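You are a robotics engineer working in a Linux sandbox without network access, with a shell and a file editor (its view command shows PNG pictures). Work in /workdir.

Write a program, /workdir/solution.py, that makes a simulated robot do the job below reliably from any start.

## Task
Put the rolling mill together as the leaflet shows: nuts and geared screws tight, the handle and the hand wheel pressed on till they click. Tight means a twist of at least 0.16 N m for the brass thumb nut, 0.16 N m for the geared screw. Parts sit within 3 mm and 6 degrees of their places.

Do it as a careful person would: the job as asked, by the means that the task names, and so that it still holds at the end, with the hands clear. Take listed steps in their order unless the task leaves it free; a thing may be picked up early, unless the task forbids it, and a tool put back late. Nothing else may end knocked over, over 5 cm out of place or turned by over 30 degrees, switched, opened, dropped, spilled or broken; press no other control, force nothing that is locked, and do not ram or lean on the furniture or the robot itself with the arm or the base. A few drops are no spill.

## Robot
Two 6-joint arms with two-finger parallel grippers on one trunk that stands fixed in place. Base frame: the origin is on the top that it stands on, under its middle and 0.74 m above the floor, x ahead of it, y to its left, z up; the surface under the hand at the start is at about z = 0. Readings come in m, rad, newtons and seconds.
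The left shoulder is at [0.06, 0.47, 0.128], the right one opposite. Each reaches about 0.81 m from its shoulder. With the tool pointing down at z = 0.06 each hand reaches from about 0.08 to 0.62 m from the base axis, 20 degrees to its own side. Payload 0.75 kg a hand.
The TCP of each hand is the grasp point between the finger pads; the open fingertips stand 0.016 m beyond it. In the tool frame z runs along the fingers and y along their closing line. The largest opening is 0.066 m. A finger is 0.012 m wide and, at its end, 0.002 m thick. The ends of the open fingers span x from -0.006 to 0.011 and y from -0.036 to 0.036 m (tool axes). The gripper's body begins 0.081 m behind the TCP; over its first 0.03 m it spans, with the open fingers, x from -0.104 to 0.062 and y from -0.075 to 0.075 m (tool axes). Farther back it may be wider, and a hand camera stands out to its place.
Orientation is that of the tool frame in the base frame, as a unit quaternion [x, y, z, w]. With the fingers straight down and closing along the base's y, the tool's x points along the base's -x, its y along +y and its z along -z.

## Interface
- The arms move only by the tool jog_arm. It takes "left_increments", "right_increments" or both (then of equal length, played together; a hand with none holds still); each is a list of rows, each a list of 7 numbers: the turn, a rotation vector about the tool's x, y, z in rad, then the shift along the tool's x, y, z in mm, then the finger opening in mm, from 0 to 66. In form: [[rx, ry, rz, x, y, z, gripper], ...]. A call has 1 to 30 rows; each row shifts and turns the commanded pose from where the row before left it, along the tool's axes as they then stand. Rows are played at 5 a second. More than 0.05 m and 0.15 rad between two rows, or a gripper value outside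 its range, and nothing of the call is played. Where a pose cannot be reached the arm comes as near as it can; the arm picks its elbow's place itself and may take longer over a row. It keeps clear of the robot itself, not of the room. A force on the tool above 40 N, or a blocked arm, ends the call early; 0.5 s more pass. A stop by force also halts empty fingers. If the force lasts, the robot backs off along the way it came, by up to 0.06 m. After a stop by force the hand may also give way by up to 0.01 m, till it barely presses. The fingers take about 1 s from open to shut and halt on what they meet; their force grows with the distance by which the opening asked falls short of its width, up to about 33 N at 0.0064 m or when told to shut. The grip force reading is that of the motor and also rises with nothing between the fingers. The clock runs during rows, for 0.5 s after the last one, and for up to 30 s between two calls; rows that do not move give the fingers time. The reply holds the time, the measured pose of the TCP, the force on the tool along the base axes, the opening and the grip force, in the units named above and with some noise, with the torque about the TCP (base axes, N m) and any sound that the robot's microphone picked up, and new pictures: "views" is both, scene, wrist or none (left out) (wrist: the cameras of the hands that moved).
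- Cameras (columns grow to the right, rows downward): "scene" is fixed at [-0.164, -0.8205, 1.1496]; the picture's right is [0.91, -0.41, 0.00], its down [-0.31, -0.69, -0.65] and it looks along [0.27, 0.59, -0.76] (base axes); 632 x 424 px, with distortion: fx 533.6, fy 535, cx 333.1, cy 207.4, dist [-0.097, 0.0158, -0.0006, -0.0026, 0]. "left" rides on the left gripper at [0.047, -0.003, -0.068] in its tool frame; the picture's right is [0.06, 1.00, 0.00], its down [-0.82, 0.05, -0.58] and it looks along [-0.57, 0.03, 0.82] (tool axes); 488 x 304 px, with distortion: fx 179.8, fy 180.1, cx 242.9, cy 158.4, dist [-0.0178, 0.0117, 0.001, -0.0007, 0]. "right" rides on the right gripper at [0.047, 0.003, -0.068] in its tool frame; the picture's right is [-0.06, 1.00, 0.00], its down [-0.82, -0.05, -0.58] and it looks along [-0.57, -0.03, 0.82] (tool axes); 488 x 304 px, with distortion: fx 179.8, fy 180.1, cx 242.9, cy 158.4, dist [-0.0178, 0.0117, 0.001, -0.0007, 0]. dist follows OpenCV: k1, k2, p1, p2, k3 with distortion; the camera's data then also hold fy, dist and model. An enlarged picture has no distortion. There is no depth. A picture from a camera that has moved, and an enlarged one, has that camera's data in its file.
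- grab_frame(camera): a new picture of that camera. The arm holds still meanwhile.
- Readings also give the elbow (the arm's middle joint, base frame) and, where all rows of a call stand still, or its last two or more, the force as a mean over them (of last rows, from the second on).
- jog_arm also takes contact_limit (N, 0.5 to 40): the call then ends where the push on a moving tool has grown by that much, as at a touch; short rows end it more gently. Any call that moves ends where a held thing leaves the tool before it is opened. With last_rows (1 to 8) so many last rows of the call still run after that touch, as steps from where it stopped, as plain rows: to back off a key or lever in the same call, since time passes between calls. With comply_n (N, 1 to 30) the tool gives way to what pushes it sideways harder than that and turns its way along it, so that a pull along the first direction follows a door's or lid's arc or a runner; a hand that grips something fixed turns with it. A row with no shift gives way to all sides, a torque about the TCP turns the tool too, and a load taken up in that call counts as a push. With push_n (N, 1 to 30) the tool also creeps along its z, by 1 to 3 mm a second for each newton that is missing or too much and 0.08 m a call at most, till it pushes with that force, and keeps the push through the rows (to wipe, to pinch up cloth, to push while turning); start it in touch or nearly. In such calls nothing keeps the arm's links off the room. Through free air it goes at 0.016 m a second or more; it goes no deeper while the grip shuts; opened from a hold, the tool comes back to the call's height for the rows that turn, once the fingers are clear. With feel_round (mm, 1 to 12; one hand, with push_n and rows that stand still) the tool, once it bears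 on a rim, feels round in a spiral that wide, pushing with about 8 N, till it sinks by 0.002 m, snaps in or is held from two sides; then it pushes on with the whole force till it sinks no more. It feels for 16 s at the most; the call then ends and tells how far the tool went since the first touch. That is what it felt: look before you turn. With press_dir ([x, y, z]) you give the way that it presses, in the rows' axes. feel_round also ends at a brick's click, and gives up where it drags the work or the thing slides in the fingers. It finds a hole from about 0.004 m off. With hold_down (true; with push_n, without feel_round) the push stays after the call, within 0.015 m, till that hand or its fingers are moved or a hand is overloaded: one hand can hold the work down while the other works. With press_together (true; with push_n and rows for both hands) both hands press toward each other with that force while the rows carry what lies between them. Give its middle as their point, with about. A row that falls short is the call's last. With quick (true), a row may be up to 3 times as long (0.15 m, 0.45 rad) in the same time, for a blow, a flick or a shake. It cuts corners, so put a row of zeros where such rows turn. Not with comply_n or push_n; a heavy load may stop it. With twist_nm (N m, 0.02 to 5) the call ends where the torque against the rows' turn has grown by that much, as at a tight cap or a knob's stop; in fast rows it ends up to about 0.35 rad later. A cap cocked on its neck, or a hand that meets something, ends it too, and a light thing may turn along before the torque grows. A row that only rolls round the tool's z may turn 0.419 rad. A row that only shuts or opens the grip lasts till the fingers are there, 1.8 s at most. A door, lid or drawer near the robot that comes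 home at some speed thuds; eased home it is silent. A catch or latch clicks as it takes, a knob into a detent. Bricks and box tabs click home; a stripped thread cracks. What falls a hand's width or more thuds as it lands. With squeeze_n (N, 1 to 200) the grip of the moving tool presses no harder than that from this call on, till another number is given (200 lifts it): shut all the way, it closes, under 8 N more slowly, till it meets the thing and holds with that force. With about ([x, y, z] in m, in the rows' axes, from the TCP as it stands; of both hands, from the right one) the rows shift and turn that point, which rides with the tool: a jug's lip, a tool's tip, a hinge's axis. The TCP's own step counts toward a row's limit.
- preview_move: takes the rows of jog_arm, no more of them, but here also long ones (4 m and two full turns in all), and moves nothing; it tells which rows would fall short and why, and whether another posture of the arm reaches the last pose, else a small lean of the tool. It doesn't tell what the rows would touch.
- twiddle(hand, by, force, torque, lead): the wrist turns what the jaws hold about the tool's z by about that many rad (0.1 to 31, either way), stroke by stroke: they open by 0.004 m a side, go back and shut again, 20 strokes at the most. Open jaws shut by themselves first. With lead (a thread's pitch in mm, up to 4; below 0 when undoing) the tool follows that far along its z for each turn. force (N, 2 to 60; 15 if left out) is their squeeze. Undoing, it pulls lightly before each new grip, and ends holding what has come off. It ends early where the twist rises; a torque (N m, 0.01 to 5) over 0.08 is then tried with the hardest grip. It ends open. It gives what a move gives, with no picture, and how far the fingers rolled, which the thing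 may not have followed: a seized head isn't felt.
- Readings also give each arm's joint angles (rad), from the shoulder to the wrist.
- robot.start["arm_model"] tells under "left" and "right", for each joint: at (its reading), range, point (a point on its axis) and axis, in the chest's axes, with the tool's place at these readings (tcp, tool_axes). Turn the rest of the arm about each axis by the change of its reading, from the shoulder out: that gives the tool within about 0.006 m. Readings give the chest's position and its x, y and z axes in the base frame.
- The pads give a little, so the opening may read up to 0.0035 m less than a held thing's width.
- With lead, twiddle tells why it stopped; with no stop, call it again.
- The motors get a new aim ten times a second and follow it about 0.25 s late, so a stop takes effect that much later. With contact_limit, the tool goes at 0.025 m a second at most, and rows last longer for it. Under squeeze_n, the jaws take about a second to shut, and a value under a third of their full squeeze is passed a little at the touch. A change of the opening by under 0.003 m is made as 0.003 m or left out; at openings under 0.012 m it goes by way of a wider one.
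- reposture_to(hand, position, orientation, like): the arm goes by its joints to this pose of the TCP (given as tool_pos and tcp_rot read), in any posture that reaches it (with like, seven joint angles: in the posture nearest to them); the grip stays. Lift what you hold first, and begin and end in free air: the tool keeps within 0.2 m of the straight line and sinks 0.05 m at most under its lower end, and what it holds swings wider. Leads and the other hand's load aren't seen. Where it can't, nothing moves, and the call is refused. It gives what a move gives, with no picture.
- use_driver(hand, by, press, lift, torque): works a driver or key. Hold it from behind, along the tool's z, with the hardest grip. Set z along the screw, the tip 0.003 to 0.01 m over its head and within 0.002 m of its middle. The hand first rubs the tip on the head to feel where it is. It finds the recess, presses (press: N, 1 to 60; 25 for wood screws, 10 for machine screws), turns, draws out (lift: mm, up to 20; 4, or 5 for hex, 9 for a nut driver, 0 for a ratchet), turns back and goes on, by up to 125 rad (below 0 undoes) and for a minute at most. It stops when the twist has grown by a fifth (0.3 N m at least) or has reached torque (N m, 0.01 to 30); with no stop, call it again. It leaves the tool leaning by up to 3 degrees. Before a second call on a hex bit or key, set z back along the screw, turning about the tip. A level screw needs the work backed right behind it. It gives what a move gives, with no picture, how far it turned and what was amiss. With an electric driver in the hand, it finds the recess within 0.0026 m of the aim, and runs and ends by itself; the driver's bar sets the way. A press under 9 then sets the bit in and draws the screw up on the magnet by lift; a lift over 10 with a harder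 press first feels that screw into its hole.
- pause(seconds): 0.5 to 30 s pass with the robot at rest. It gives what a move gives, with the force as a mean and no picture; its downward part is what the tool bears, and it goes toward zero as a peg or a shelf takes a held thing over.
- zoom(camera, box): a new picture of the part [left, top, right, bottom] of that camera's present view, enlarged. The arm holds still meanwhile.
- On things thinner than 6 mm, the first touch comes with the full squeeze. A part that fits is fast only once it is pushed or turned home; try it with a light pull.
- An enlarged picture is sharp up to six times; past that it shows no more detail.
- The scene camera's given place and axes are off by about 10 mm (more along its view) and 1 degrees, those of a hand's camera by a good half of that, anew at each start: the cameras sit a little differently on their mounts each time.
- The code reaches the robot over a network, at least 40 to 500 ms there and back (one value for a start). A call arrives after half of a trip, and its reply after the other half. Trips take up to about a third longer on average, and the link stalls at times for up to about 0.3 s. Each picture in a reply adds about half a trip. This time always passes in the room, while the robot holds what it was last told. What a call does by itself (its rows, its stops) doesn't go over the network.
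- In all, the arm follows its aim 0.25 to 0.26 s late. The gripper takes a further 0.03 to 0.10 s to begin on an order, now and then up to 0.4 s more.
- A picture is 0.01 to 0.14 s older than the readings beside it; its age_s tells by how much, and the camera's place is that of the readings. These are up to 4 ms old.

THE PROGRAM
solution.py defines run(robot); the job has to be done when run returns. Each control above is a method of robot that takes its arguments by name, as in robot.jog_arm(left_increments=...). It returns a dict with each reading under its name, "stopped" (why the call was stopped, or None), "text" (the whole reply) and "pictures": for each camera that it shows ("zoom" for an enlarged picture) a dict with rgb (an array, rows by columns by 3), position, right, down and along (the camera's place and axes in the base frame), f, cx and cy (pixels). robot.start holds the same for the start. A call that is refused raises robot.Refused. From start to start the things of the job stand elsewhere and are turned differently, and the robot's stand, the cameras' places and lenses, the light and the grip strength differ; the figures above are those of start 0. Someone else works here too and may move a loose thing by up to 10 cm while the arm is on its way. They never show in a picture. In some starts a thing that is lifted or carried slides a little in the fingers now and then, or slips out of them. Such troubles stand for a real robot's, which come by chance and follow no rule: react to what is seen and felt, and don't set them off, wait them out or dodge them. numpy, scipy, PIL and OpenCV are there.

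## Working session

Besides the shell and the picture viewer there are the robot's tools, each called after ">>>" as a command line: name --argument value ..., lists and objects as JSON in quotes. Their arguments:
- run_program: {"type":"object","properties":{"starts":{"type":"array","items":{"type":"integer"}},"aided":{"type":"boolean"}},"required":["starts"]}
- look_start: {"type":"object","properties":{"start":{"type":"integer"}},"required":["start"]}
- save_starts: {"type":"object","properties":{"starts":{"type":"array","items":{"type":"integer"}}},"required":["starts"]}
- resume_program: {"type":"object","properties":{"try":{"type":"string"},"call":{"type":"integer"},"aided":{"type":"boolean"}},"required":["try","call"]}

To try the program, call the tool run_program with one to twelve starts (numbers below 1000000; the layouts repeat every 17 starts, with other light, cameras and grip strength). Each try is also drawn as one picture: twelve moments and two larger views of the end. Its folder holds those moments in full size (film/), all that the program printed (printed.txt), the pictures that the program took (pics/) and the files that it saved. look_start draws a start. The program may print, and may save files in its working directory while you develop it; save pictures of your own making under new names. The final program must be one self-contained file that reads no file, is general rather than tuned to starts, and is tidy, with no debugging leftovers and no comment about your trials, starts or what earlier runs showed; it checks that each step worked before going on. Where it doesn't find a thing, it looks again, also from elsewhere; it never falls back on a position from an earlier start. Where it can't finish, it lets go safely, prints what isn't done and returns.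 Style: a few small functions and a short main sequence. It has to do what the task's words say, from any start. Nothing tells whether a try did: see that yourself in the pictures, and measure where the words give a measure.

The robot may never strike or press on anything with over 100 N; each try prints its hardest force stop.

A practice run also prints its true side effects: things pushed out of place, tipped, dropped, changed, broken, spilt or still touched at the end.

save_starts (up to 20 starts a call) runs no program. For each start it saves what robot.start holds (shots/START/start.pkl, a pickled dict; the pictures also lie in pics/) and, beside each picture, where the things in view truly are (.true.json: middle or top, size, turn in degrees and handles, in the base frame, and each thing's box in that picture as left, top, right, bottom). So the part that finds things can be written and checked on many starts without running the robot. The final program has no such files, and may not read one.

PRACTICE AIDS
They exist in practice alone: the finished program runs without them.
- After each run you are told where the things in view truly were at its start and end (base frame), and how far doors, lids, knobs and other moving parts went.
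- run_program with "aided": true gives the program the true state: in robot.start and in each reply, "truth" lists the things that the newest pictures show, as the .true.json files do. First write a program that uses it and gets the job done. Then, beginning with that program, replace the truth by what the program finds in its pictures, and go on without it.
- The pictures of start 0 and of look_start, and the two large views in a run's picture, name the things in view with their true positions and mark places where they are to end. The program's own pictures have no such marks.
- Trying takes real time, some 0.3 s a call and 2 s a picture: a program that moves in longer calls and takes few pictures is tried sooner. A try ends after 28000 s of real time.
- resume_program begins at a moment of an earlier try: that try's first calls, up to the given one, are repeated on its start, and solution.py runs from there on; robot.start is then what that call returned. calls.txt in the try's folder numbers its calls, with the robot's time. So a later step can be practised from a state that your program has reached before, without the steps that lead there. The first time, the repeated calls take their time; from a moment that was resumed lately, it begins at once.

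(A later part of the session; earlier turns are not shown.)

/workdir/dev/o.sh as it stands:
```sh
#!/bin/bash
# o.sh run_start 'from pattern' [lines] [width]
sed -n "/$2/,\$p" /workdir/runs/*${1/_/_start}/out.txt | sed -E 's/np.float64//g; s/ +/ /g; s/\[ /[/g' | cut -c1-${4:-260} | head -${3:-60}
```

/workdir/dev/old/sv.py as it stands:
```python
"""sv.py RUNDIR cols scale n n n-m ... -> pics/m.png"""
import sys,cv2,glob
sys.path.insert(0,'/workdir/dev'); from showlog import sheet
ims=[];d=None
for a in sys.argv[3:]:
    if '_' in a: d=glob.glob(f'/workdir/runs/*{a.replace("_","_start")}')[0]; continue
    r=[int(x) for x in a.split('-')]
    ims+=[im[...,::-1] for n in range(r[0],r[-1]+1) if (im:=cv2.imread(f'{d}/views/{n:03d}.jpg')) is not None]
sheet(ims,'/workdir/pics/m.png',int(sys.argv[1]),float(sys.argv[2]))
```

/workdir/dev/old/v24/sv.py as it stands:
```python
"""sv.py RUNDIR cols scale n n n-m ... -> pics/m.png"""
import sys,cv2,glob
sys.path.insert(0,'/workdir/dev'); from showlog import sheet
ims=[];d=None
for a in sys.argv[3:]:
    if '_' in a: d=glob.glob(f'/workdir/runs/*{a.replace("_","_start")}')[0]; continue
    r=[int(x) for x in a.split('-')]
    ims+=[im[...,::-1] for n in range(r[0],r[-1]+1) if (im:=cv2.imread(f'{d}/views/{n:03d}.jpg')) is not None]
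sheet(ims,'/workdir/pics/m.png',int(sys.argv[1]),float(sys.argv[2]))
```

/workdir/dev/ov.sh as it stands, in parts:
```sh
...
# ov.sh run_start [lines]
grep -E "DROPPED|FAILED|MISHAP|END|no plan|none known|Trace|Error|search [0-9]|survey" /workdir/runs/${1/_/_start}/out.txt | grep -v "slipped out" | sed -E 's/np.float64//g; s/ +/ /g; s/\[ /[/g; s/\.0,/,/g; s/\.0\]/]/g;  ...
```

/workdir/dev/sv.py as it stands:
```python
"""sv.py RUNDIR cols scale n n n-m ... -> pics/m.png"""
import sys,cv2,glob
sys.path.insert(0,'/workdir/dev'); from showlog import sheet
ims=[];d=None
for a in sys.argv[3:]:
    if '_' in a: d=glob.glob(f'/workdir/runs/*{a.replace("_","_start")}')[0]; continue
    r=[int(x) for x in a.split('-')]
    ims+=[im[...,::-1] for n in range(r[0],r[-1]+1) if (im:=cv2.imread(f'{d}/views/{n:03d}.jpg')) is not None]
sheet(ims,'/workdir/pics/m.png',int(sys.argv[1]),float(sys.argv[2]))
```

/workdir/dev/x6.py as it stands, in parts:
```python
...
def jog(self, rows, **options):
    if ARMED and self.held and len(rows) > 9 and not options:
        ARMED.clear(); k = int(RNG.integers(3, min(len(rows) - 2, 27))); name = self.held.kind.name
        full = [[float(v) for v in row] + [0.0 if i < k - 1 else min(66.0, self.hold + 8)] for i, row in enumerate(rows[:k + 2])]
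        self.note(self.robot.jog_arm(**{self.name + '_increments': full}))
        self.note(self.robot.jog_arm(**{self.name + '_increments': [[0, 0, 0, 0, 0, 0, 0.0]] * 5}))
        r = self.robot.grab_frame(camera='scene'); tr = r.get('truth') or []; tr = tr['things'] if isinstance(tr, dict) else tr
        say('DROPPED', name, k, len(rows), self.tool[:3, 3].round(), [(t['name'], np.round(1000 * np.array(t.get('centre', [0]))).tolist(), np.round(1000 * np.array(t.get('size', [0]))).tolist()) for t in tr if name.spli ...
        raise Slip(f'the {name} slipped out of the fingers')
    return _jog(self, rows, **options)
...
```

```bash
cd /workdir/runs; for f in 0{13,14,15,16,17,18,19,20,21,22,23}_start*/out.txt; do grep -H -B1 "MISHAP.*slipped\|SLIP" $f 2>/dev/null | grep -E "MISHAP|left the tool|SLIP" | sed -E 's/ +/ /g; s/out.txt//; s/; the commanded.*//; s/ slipped out of the fingers//' | cut -c1-140; done | head -60; echo; for f in 026_start*/out.txt; do grep -H "held thing left" $f | cut -c1-120; done; for r in 019 020 021 022 023; do echo $r $(ls -d ${r}_start* | wc -l) $(cat ${r}_start*/out.txt | grep -c "gripped"); done
```

```text
016_start0/-[135 288s v36] > jog_arm stopped in row 6 (left hand): the held thing left the tool
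016_start0/:[135 288s v36] MISHAP the tall bearing
017_start9/-[70 180s v30] > jog_arm stopped in row 4 (left hand): the held thing left the tool
017_start9/:[70 180s v30] MISHAP the short bearing [213. 111. 131.]
017_start9/-[85 210s v35] > jog_arm stopped in row 7 (left hand): the held thing left the tool
017_start9/:[85 210s v35] MISHAP the short bearing [219. 121. 208.]
019_start0/-[12 23s v3] > jog_arm stopped in row 7 (right hand): the held thing left the tool
019_start0/:[12 23s v3] MISHAP the bridge [ 434. -156. 203.]
022_start0/-[121 292s v51] > jog_arm heard: thud stopped in row 16 (left hand): the held thing left the tool
022_start0/:[121 292s v51] MISHAP the short bearing [124. 33. 185.]
022_start7/-[772 1447s v194] > jog_arm stopped in row 6 (right hand): the held thing left the tool
022_start7/:[772 1447s v194] MISHAP the brass gear [ 251. -403. 69.]
023_start26/-[93 165s v41] > jog_arm stopped in row 6 (left hand): the held thing left the tool
023_start26/:[93 165s v41] MISHAP the short bearing [209. 124. 65.]
023_start26/-[277 582s v109] > jog_arm stopped in row 3 (left hand): the held thing left the tool
023_start26/:[277 582s v109] MISHAP the pressure block [283. 531. 51.]
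023_start28/-[191 414s v78] > jog_arm stopped in row 6 (left hand): the held thing left the tool
023_start28/:[191 414s v78] MISHAP the tall bearing [593. 306. 233.]
023_start29/-[369 716s v143] > jog_arm heard: thud stopped in row 8 (right hand): the held thing left the tool
023_start29/:[369 716s v143] SLIP the bridge [321.43 267.92 37.3 ]
023_start29/:[369 716s v143] MISHAP the bridge [ 576. -263. 191.]
023_start31/-[266 557s v109] > jog_arm heard: thud stopped in row 7 (left hand): the held thing left the tool
023_start31/:[266 557s v109] SLIP the pressure block [-198.08 170.46 90.64]
023_start31/:[266 557s v109] MISHAP the pressure block [467. 190. 209.]

026_start20/out.txt:[264 496s v90]    > jog_arm stopped in row 3 (right hand): the held thing left the tool; the command
026_start20/out.txt:[461 922s v150]    > jog_arm stopped in row 3 (right hand): the held thing left the tool; the comman
026_start26/out.txt:[364 701s v124]    > jog_arm stops so far: 1, the hardest at 40 N stopped in row 4 (left hand): the 
026_start31/out.txt:[256 419s v90]    > jog_arm stopped in row 7 (right hand): the held thing left the tool; the command
026_start31/out.txt:[700 1221s v189]    > jog_arm stopped in row 5 (right hand): the held thing left the tool; the comma
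026_start31/out.txt:[724 1248s v189]    > jog_arm stopped in row 5 (right hand): the held thing left the tool; the comma
026_start31/out.txt:[746 1271s v189]    > jog_arm stopped in row 5 (right hand): the held thing left the tool; the comma
019 4 17
020 12 13
021 8 0
022 6 115
023 12 217
```

```bash
cd /workdir/dev; ./o.sh 026_21 'v77\] PLAN' 26 210; echo; ./o.sh 026_20 'v242\] PLAN' 50 190
```

```text
[227 439s v77] PLAN pressure block [260. 250. 18.] left 3.9 w 29.2 tilt 30 30 drop 7.0 direct
[229 446s v78] identify pressure block ('pressure block', 0.86, array([0.72, -0.2 , 0.11]), 1)
[232 450s v79] at part 0.82 [-0.2 1. 0.8 0.2 -0. 0.2] [0. -0.5 1.4]
[233 452s v79] gripped 28.8 of 29.2 force 33.0
[235 455s v80] in hand True 0.91 28.8 [-0. -0.4 1.3 -0.5 0.1 0.1]
[238 461s v82] look (True, True) mill 0.81 [0.2 1.3 0.3 0.2 0. -0.2] load 0.77 [-0. 0.1 -0.2 -0.8 -0.7 0.1] [0.6 -1.32 67.36]
[241 464s v84] look (True, True) mill 0.8 [0.4 -0.1 0.2 -0. -0.1 -0. ] load 0.85 [0. 0. -0.1 0.3 -0.2 -0.1] [-0.73 -0.21 35.24]
[242 467s v84] near [-0.1 -0.36 27.56] 0.42
[243 468s v84] sink [-0.03 -0.46 21.68] to 20 [0.8 -4. -0.8]
[244 471s v84] sink [0.65 0.37 6.99] to 5.5 [0.4 0.6 0.6]
[250 483s v86] guesses [(0.9, [-0.2, -0.5, 5.5]), (0.9, [-0.1, -0.2, 5.8]), (0.9, [-0.1, 0.1, 6.1]), (0.68, [-0.2, -0.4, 9.5]), (0.51, [-0.5, 0.2, 16.3]), (0.51, [-0.6, -0.0, 25.3])]
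[250 483s v86] inspect 0.9 [0.26 0.21 5.82] [-0.1 -0.7 0.1]
[253 489s v88] guesses [(0.87, [-0.6, 0.3, 4.9]), (0.87, [-0.3, 0.2, 5.4]), (0.87, [0.0, 0.2, 5.8]), (0.82, [0.4, -0.3, 6.3]), (0.35, [0.0, -0.9, 16.0]), (0.29, [1.1, -1.2, 25.3])]
[253 489s v88] inspect 0.87 [0.68 -0.21 4.88] [0.7 -0.2 -0.8]
[253 489s v88] no plan pressure block [319. -62. 106.] 1
[258 519s v90] odd pressure block [([272.0, 58.0, 25.0], 0.68, 132), ([261.0, 96.0, 13.0], 0.74, 27), ([337.0, 63.0, 17.0], 0.7, 75), ([365.0, -82.0, 15.0], 0.6, 75), ([329.0, 60.0, 16.0], 0.6, 107)]
[258 519s v90] search 0 [('pressure block', [261.0, 96.0, 13.0], (0.74), 27)]
[258 519s v90] PLAN pressure block [261. 96. 13.] left 2.9 w 44 tilt 4 30 drop 0.0 [125. 45. 0.]
[261 558s v91] identify pressure block ('pressure block', 0.57, array([19.63, -7.17, 1.51]), 93)
[261 558s v91] PLAN pressure block [280. 89. 15.] left 2.0 w 44 tilt 19 23 drop 0.0 [125. -36. 14.6]
[266 580s v92] MISHAP the pressure block is not where it was [280. 98. 59.]
[272 593s v94] odd pressure block [([271.0, -17.0, 22.0], 0.64, 91), ([345.0, 35.0, 26.0], 0.63, 91), ([332.0, 1.0, 24.0], 0.6, 94), ([272.0, -25.0, 20.0], 0.56, 96), ([371.0, -4.0, 37.0], 0.0, 98)]
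[272 593s v94] search 0 []
[277 633s v96] odd pressure block [([272.0, -17.0, 22.0], 0.63, 88), ([300.0, -80.0, 14.0], 0.77, 86), ([417.0, -91.0, 33.0], 0.61, 105), ([272.0, -16.0, 21.0], 0.49, 94), ([357.0, -30.0, 40.0], 0.0, 106)]
[277 633s v96] search 1 [('pressure block', [417.0, -91.0, 33.0], (0.61), 105)]
[277 633s v96] PLAN pressure block [417. -91. 33.] right 2.1 w 18 tilt 26 23 drop 0.0 [459.5 -52.21 22. ]

[998 1988s v242] PLAN handle [269. -139. 18.] right 7.8 w 17 tilt 15 75 drop 4.5 direct
[1000 1998s v243] identify handle ('handle', 0.87, array([1.52, 1.07, 0.94]), 90)
[1003 2003s v244] at part 0.85 [0.8 -0.8 1. 0.1 -0.1 -0. ] [-1.3 -2.2 0.9]
[1004 2004s v244] gripped 16.7 of 17 force 28.7
[1006 2007s v245] in hand True 0.73 16.7 [0.1 -0.5 1.7 -1. -1. -0.6]
[1011 2017s v247] look (True, True) mill 0.73 [0.5 1.4 1.4 0.1 0.3 0. ] load 0.71 [0. 0. -0.1 -0.4 0.2 0.2] [-0.73 -1.62 18.71]
[1012 2020s v247] near [-2.75 -0.28 11.85] 0.45
[1013 2021s v247] near [-0.89 -0.43 10.12] 0.42
[1014 2024s v247] sink [0. 0.25 10.34] to 3 [-1.4 -2.2 8.2]
[1015 2024s v248] short True 0.68 [-0. 0. 0. -0.1 -0. 0. ] [0. 0.27 10.36]
[1016 2029s v248] > jog_arm the right tool went since the first touch: [0.0022, 0.0007, -0.0053] stopped in row 2 (right hand): it sank and bears again, or is held from two sides; the comman
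[1016 2029s v248] felt [-0.7 2.21 4.86] [-0.3 -0.8 0.8]
[1017 2030s v248] relaxed [-0.66 2.2 4.95] [0.1 0.6 0.4]
[1022 2036s v250] guesses [(0.42, [-0.2, -0.4, 0.1]), (0.3, [-0.4, -0.3, 8.2]), (0.44, [0.1, -1.1, 0.3])]
[1022 2036s v250] inspect 0.44 [0.05 -0.94 0.25] [-0.6 -0.3 1. ]
[1026 2047s v251] over left False 0.3 [0. 0. 0. 0. 0. 0.]
[1031 2054s v253] > jog_arm 
[1031 2054s v253] pressed 12 [303.78 37.62 214.95] [1.3 -3. 12.5] False
[1032 2056s v253] > jog_arm 
[1032 2056s v253] pressed 16 [303.67 37.83 214.99] [0.3 -1.7 16.6] False
[1033 2058s v253] > jog_arm heard: snap
[1033 2058s v253] pressed 20 [303.63 38.21 213.97] [1. -1. 21.9] True
[1037 2063s v255] wide look 0.68
[1038 2063s v256] guesses [(0.41, [0.0, 0.2, -0.2]), (0.34, [-0.4, 0.4, 4.6]), (0.38, [-0.3, 0.4, 0.7])]
[1041 2070s v258] wide look 0.72
[1042 2070s v259] guesses [(0.33, [-0.4, -0.2, 0.9]), (0.25, [-0.5, -1.1, 4.2]), (0.29, [-0.5, -0.6, 1.6])]
[1045 2078s v261] guesses [(0.4, [0.0, 0.5, 0.5]), (0.4, [-0.4, 0.8, 3.6]), (0.36, [-0.1, 0.6, 2.0])]
[1045 2078s v261] MISHAP the handle is not in the mill
[1050 2085s v262] over left False 0.34 [0. 0. 0. 0. 0. 0.]
[1057 2095s v264] guesses [(0.35, [0.2, 0.4, 0.1]), (0.25, [0.0, 0.7, 4.4]), (0.35, [-0.0, 0.7, 0.7])]
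[1060 2102s v266] wide look 0.68
[1061 2102s v267] guesses [(0.32, [-1.0, -0.3, 0.7]), (0.22, [-0.7, -1.2, 4.4]), (0.32, [-0.9, -0.6, 1.2])]
[1064 2112s v269] guesses [(0.36, [-0.0, 0.3, -0.2]), (0.28, [-0.3, 0.6, 2.9]), (0.35, [-0.3, 0.5, 0.6])]
[1064 2112s v269] MISHAP the handle is not in the mill
[1069 2120s v270] over left False 0.35 [0. 0. 0. 0. 0. 0.]
[1077 2131s v272] guesses [(0.37, [-0.0, 0.1, 0.6]), (0.3, [-0.4, 0.5, 3.4]), (0.36, [-0.3, 0.4, 1.2])]
[1080 2138s v274] wide look 0.67
[1081 2138s v275] guesses [(0.3, [-1.0, -0.4, 0.7]), (0.23, [-1.0, -0.4, 10.9]), (0.29, [-0.9, -0.8, 1.5])]
[1084 2147s v277] guesses [(0.35, [0.1, 0.2, 0.7]), (0.31, [-0.3, 0.6, 3.1]), (0.34, [-0.2, 0.5, 1.4])]
[1084 2147s v277] MISHAP the handle is not in the mill
[1086 2151s v277] FAILED 18
[1086 2151s v277] checkpoint 18
[1086 2151s v277] cpu 19.0
[1086 2151s v277] STEP 19
[1086 2151s v277] PLAN hand wheel [259. -320. 39.] right 1.2 w 55.6 tilt 15 25 drop 3.5 direct
[1089 2162s v278] identify hand wheel ('hand wheel', 0.79, array([2.42, -0.75, -0.33]), 90)
[1094 2170s v279] at part 0.81 [0. 0. 0.4 -0. 0. -0.3] [-0.8 -0.2 -2.3]
[1095 2172s v279] gripped 54.7 of 55.6 force 28.9
[1097 2174s v280] in hand True 0.85 54.7 [0.1 0.8 -0.1 0.2 -0.3 -0. ]
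[1100 2180s v280] > grab_frame taken
```

```bash
cd /workdir/dev; export OMP_NUM_THREADS=1 OPENBLAS_NUM_THREADS=1; python3 sv.py 4 0.55 026_21 84 86 88 026_20 246 250 251 252 256 259 026_28 293 294 296
```

```text
(no output)
```

View /workdir/pics/m.png

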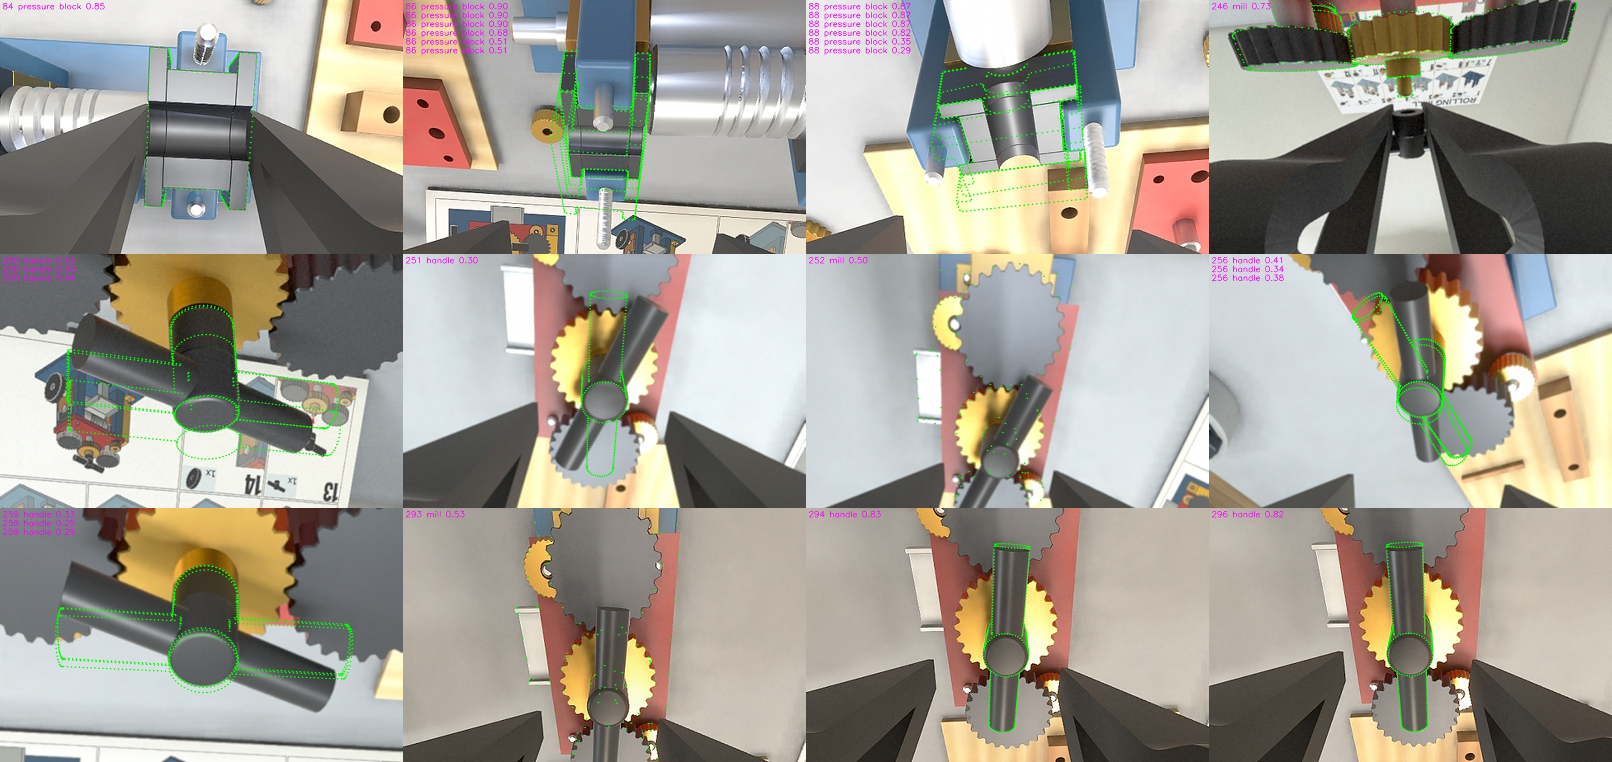

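```bash
cd /workdir/dev; export OMP_NUM_THREADS=1 OPENBLAS_NUM_THREADS=1; ./o.sh 026_27 'DROPPED short' 12 330 | grep -E "odd|DROP"; ./o.sh 026_29 'survey 3' 40 250 | grep -E "PLAN|identify|inspect|STEP|survey|in hand|MISH"; python3 sv.py 4 0.55 026_27 4-7 026_29 122-125 026_23 40 44 026_33 52 53
```

```text
[13 25s v3] DROPPED short bearing 15 25 [340. 119. 222.] [('short bronze bearing', [515.0, 169.0, 15.0], [29.0, 44.0, 22.0]), ('tall bronze bearing', [141.0, 198.0, 18.0], [29.0, 44.0, 35.0]), ('short bronze bearing', [189.0, 499.0, 11.0], [29.0, 44.0, 22.0]), ('tall bronze bearing', [313.0, 263.0, 27.0], [29.0, 44.0, 35.0])]
[19 38s v5] odd short bearing [([341.0, 319.0, 23.0], 0.8, 29), ([339.0, 306.0, 35.0], 0.53, 70), ([352.0, 232.0, 34.0], 0.49, 65), ([505.0, 174.0, 18.0], 0.5, 37), ([347.0, 231.0, 31.0], 0.48, 115)]
[24 70s v7] odd short bearing [([405.0, -30.0, 33.0], 0.55, 85), ([340.0, 318.0, 24.0], 0.61, 26), ([407.0, -29.0, 33.0], 0.51, 101), ([314.0, 290.0, 26.0], 0.47, 113), ([241.0, 256.0, 34.0], 0.0, 34)]
[85 179s v37] odd short bearing [([155.0, 214.0, 23.0], 0.45, 73), ([251.0, 444.0, 28.0], 0.44, 87), ([321.0, 286.0, 25.0], 0.43, 94), ([218.0, 429.0, 28.0], 0.42, 101), ([195.0, 479.0, 42.0], 0.4, 50)]
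[279 695s v121] survey 3 [('plain roller', [380.0, 304.0, 32.0], (0.79), 90), ('grooved roller', [443.0, 316.0, 32.0], (0.81), 90), ('hand wheel', [249.0, -321.0, 37.0], (0.82), 90), ('geared screw', [335.0, -223.0, 38.0], (0.79), 0), ('washer', [228
[279 695s v121] PLAN short bearing [472. 150. 25.] left 0.4 w 29.2 tilt 5 8 drop 14.0 direct
[282 733s v122] identify short bearing ('short bearing', 0.9, array([-0.64, 0.12, 0.63]), 12)
[288 744s v124] in hand True 0.89 29.1 [0.1 0.8 3.1 0.2 -0.3 0.1]
[303 769s v130] inspect 1.0 [-0.12 1.88 0.58] [0.2 0.1 -3.3]
[303 769s v130] STEP 2
[303 769s v130] PLAN plain roller [380. 304. 32.] left 0.9 w 32 tilt 7 7 drop 0.0 direct
[306 780s v131] identify plain roller ('plain roller', 0.75, array([0.19, 1.38, -0.14]), 90)
[314 791s v133] in hand True 0.84 31.6 [-0. -0.6 0. 0.9 -0.1 -0. ]
```

View /workdir/pics/m.png

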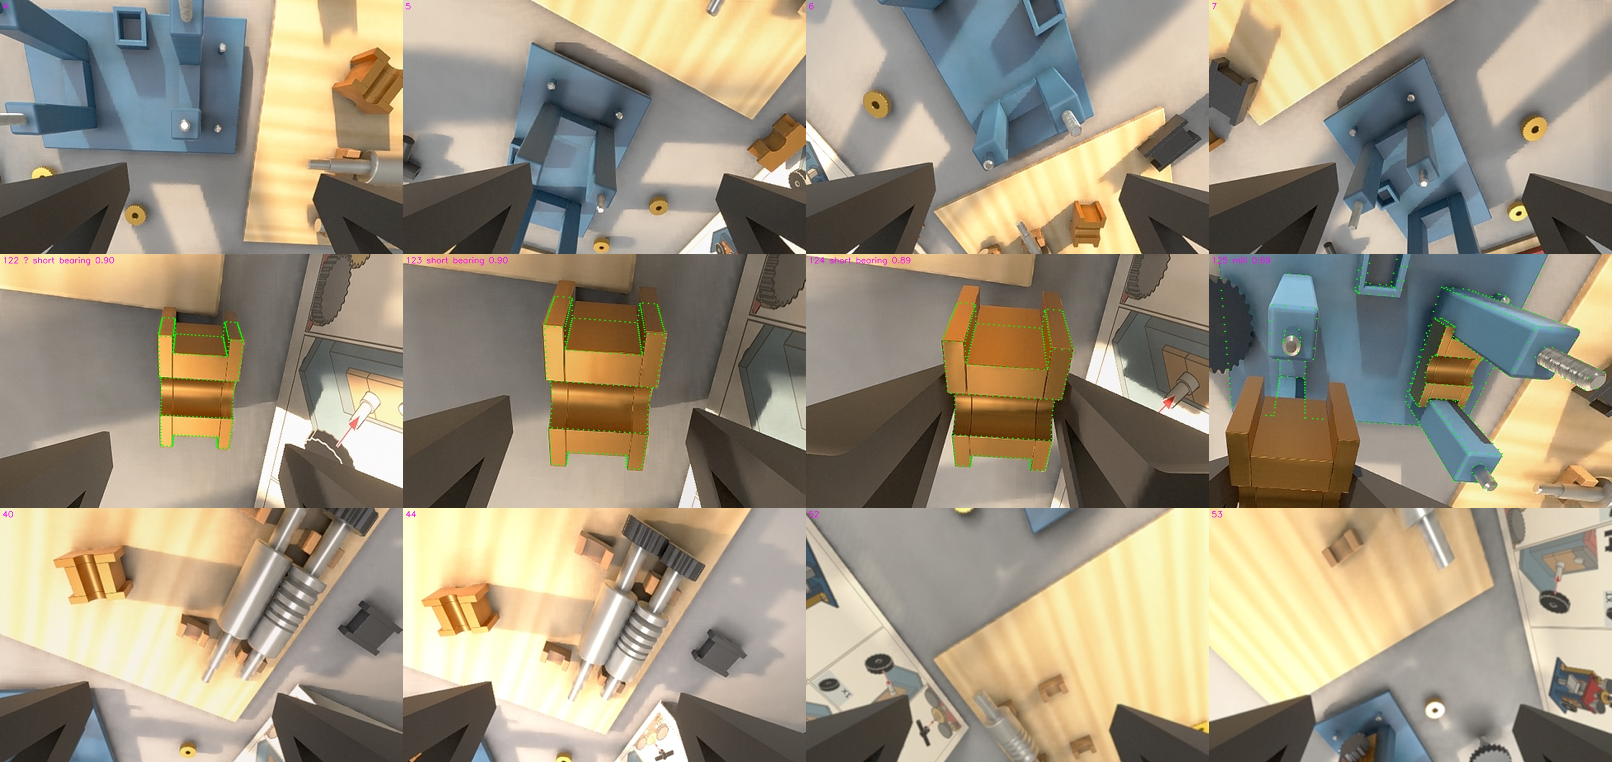

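```bash
cd /workdir/dev; for r in 22:'STEP 16' 26:'STEP 13' 26:'STEP 16' 26:'STEP 19' 31:'STEP 16' 31:'STEP 18'; do echo "== $r"; ./o.sh 026_${r%%:*} "${r#*:}" 2000 400 | grep -E "DROPPED|FAILED|MISHAP|no plan|none known|search [0-9]|STEP|PLAN|inspect" | grep -v "slipped out" | sed -E 's/\.0,/,/g; s/\.0\]/]/g; s/^\[[0-9]+ [0-9]+s /[/' | sed -E 's/(DROPPED[^]]*\]).*/\1/' | sed -E "s/\[\('[a-z ]+', //; s/MISHAP the/M/" | cut -c1-100 | awk 'NR>1 && /STEP/{exit} {print}' | head -15; done; ./o.sh 026_31 'v135\] PLAN' 8 150
```

```text
== 22:STEP 16
[v310] STEP 16
[v310] PLAN geared screw [455. -359. 22.] right 2.5 w 46.6 tilt 23 45 drop 9.5 direct
[v311] PLAN geared screw [441. -354. 24.] right 2.8 w 46.6 tilt 21 45 drop 9.5 direct
[v312] M geared screw is not where it was [471. -349. 64.]
[v314] search 0 [299, -356, 30], (0.59), 108)]
[v314] PLAN geared screw [299. -356. 30.] right 7.2 w 46.6 tilt 40 67 drop 9.5 direct
[v315] PLAN geared screw [298. -345. 30.] right 8.1 w 46.6 tilt 47 67 drop 9.5 direct
[v316] M fingers missed the geared screw [301. -369. 29.]
[v318] search 0 []
[v320] search 1 []
[v410] none known
[v410] FAILED 16
== 26:STEP 13
[v194] STEP 13
[v194] PLAN thumb nut [414. -55. 7.] left 2.2 w 21.6 tilt 15 15 drop 7.5 direct
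[v197] DROPPED thumb nut 16 33 [306. 74. 351.]
[v199] search 0 [265, -27, 23], (0.6), 80)]
[v199] PLAN thumb nut [265. -27. 23.] right 6.1 w 21.6 tilt 35 46 drop 0.0 [110. 52. 10.79]
[v200] M thumb nut is not there [215. -30. 83.]
[v202] search 0 [383, -79, 10], (0.74), 26)]
[v202] PLAN thumb nut [383. -79. 10.] right 1.6 w 21.6 tilt 4 23 drop 7.5 direct
[v203] PLAN thumb nut [381. -73. 11.] right 1.4 w 21.6 tilt 2 0 drop 0.0 [110. 38. 10.79]
[v206] PLAN thumb nut [110. 45. 11.] right 0.8 w 21.6 tilt 0 0 drop 0.0 [110. 38. 10.79]
[v210] PLAN thumb nut [110. 45. 11.] right 0.8 w 21.6 tilt 0 0 drop 0.0 [110. 38. 10.79]
[v214] PLAN thumb nut [110. 45. 11.] right 0.8 w 21.6 tilt 0 0 drop 0.0 [110. 38. 10.79]
[v218] PLAN thumb nut [110. 45. 11.] right 0.8 w 21.6 tilt 0 0 drop 0.0 [110. 38. 10.79]
[v222] PLAN thumb nut [110. 45. 11.] right 0.8 w 21.6 tilt 0 0 drop 0.0 [110. 38. 10.79]
[v226] PLAN thumb nut [110. 45. 11.] right 0.8 w 21.6 tilt 0 0 drop 0.0 [110. 38. 10.79]
== 26:STEP 16
[v248] STEP 16
[v248] PLAN geared screw [345. -224. 37.] right 0.1 w 46.6 tilt 7 8 drop 9.5 direct
[v251] DROPPED geared screw 20 29 [314. -4. 264.]
[v257] M geared screw is not in the mill [332. -22. 250.]
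[v259] search 0 [317, -41, 29], (0.66), 64)]
[v259] no plan geared screw [317. -41. 29.] 64
[v261] search 0 [318, -41, 28], (0.71), 64)]
[v261] no plan geared screw [318. -41. 28.] 64
[v263] search 0 [251, 66, 23], (0.59), 54)]
[v263] no plan geared screw [251. 66. 23.] 54
[v265] search 0 []
[v267] search 1 []
[v357] none known
[v357] FAILED 16
== 26:STEP 19
[v377] STEP 19
[v377] PLAN hand wheel [262. -321. 37.] right 0.9 w 55.6 tilt 7 21 drop 3.5 direct
[v393] M hand wheel is not in the mill [343. -82. 138.]
[v395] search 0 [286, -98, 20], (0.87), 180)]
[v395] no plan hand wheel [286. -98. 20.] 180
[v397] search 0 [286, -98, 20], (0.86), 180)]
[v397] no plan hand wheel [286. -98. 20.] 180
[v399] search 0 [286, -98, 20], (0.85), 180)]
[v399] no plan hand wheel [286. -98. 20.] 180
[v401] search 0 [286, -98, 20], (0.87), 180)]
[v401] no plan hand wheel [286. -98. 20.] 180
[v403] search 0 []
[v405] search 1 []
[v495] none known
[v495] FAILED 19
== 31:STEP 16
[v340] STEP 16
[v430] none known
[v430] FAILED 16
== 31:STEP 18
[v445] STEP 18
[v445] PLAN handle [270. -373. 14.] right 8.5 w 17 tilt 41 75 drop 4.5 direct
[v448] DROPPED handle 9 40 [277. -379. 254.]
[v450] search 0 [195, -271, 15], (0.6), 160)]
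[v450] PLAN handle [195. -271. 15.] right 4.5 w 17 tilt 40 30 drop 0.0 [133.62 -11.04 8.5 ]
[v451] M handle is not there [244. -269. 79.]
[v453] search 0 [382, -199, 38], (0.72), 119)]
[v453] PLAN handle [382. -199. 38.] right 10.7 w 17 tilt 66 75 drop 4.5 direct
[v454] M handle is not there [447. -217. 71.]
[v456] search 0 []
[v458] search 1 [320, -51, 26], (0.6), 128)]
[v458] PLAN handle [320. -51. 26.] right 10.9 w 11.8 tilt 38 90 drop 4.5 direct
[v459] M handle is not there [346. -102. 79.]
[v461] search 0 [202, 45, 19], (0.84), 57)]
[v461] PLAN handle [202. 45. 19.] left 9.4 w 17 tilt 35 75 drop 4.5 direct
[393 661s v135] PLAN washer [234. -197. 10.] right 5.4 w 17.6 tilt 0 0 drop 3.0 direct
[395 671s v136] identify washer ('washer', 0.91, array([-0.17, 0.85, -0. ]), 2)
[399 676s v137] at part 0.91 [-0.7 -1. 0.6 -0.1 -0.1 0.2] [-1. -0.5 -2.7]
[400 678s v137] > jog_arm 
[400 678s v137] grazed [-2.4 -1.9 0.2 0.2 -0.6 0.2] [0.2 -0.4 -0.2]
[401 679s v137] gripped 0.0 of 17.6 force 25.8
[401 679s v137] MISHAP the fingers missed the washer [236. -191. 28.]
[407 690s v139] search 0 [('washer', [234.0, -197.0, 10.0], (1.0), 0)]
```

```bash
cd /workdir/dev; ls; wc -l head.py geom.py kinem.py shape.py view.py parts.py kinds.py arm.py calib.py survey.py sight.py grasp.py world.py steps.py start.py plan.py harness.py x4.py x6.py; cat mk.sh
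```

```text
arm.py
bw.py
cal1.pkl
cal1.py
cal2.py
calib.py
crop.py
devlib.py
dry.py
e1.py
e2.py
e3.py
e4.py
e5.py
e6.py
e7.py
ed.py
explore_lib.py
fr1.py
geom.py
grasp.py
harness.py
head.py
jg.py
kin.py
kin2.py
kinds.py
kinem.py
lib.py
logger.py
lv.py
m_blocks.py
m_board.py
m_cog.py
m_cog2.py
m_fing.py
m_frame.py
m_han.py
m_leaf.py
m_rest.py
meas2.py
measure.py
mk.sh
mock.py
mos.py
o.sh
old
ov.sh
parts.py
plan.py
plot.py
sag.py
sag2.py
sag3.py
sag4.py
shape.py
showlog.py
sight.py
st1.py
st2.py
start.py
steps.py
stiff.py
stiff2.py
survey.py
sv.py
t1.py
t10.py
t11.py
t12.py
t13.py
t14.py
t15.py
t16.py
t17.py
t18.py
t19.py
t2.py
t20.py
t3.py
t4.py
t5.py
t6.py
t7.py
t8.py
t9.py
tp.py
tp2.py
view.py
world.py
world0.pkl
world1.pkl
world10.pkl
world11.pkl
world12.pkl
world13.pkl
world14.pkl
world2.pkl
world3.pkl
world4.pkl
world5.pkl
world6.pkl
world7.pkl
world8.pkl
world9.pkl
x1.py
x2.py
x3.py
x4.py
x5.py
x6.py
     9 head.py
    47 geom.py
    51 kinem.py
   129 shape.py
   149 view.py
   199 parts.py
    87 kinds.py
   204 arm.py
   101 calib.py
   256 survey.py
    69 sight.py
   163 grasp.py
   167 world.py
    39 steps.py
   143 start.py
   462 plan.py
    96 harness.py
    10 x4.py
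    29 x6.py
  2410 total
#!/bin/bash
# mk.sh experiment.py -> solution.py with the harness
cd /workdir/dev; cat head.py geom.py kinem.py shape.py view.py parts.py kinds.py arm.py calib.py survey.py sight.py grasp.py world.py steps.py start.py plan.py harness.py "$@" > ../solution.py
```

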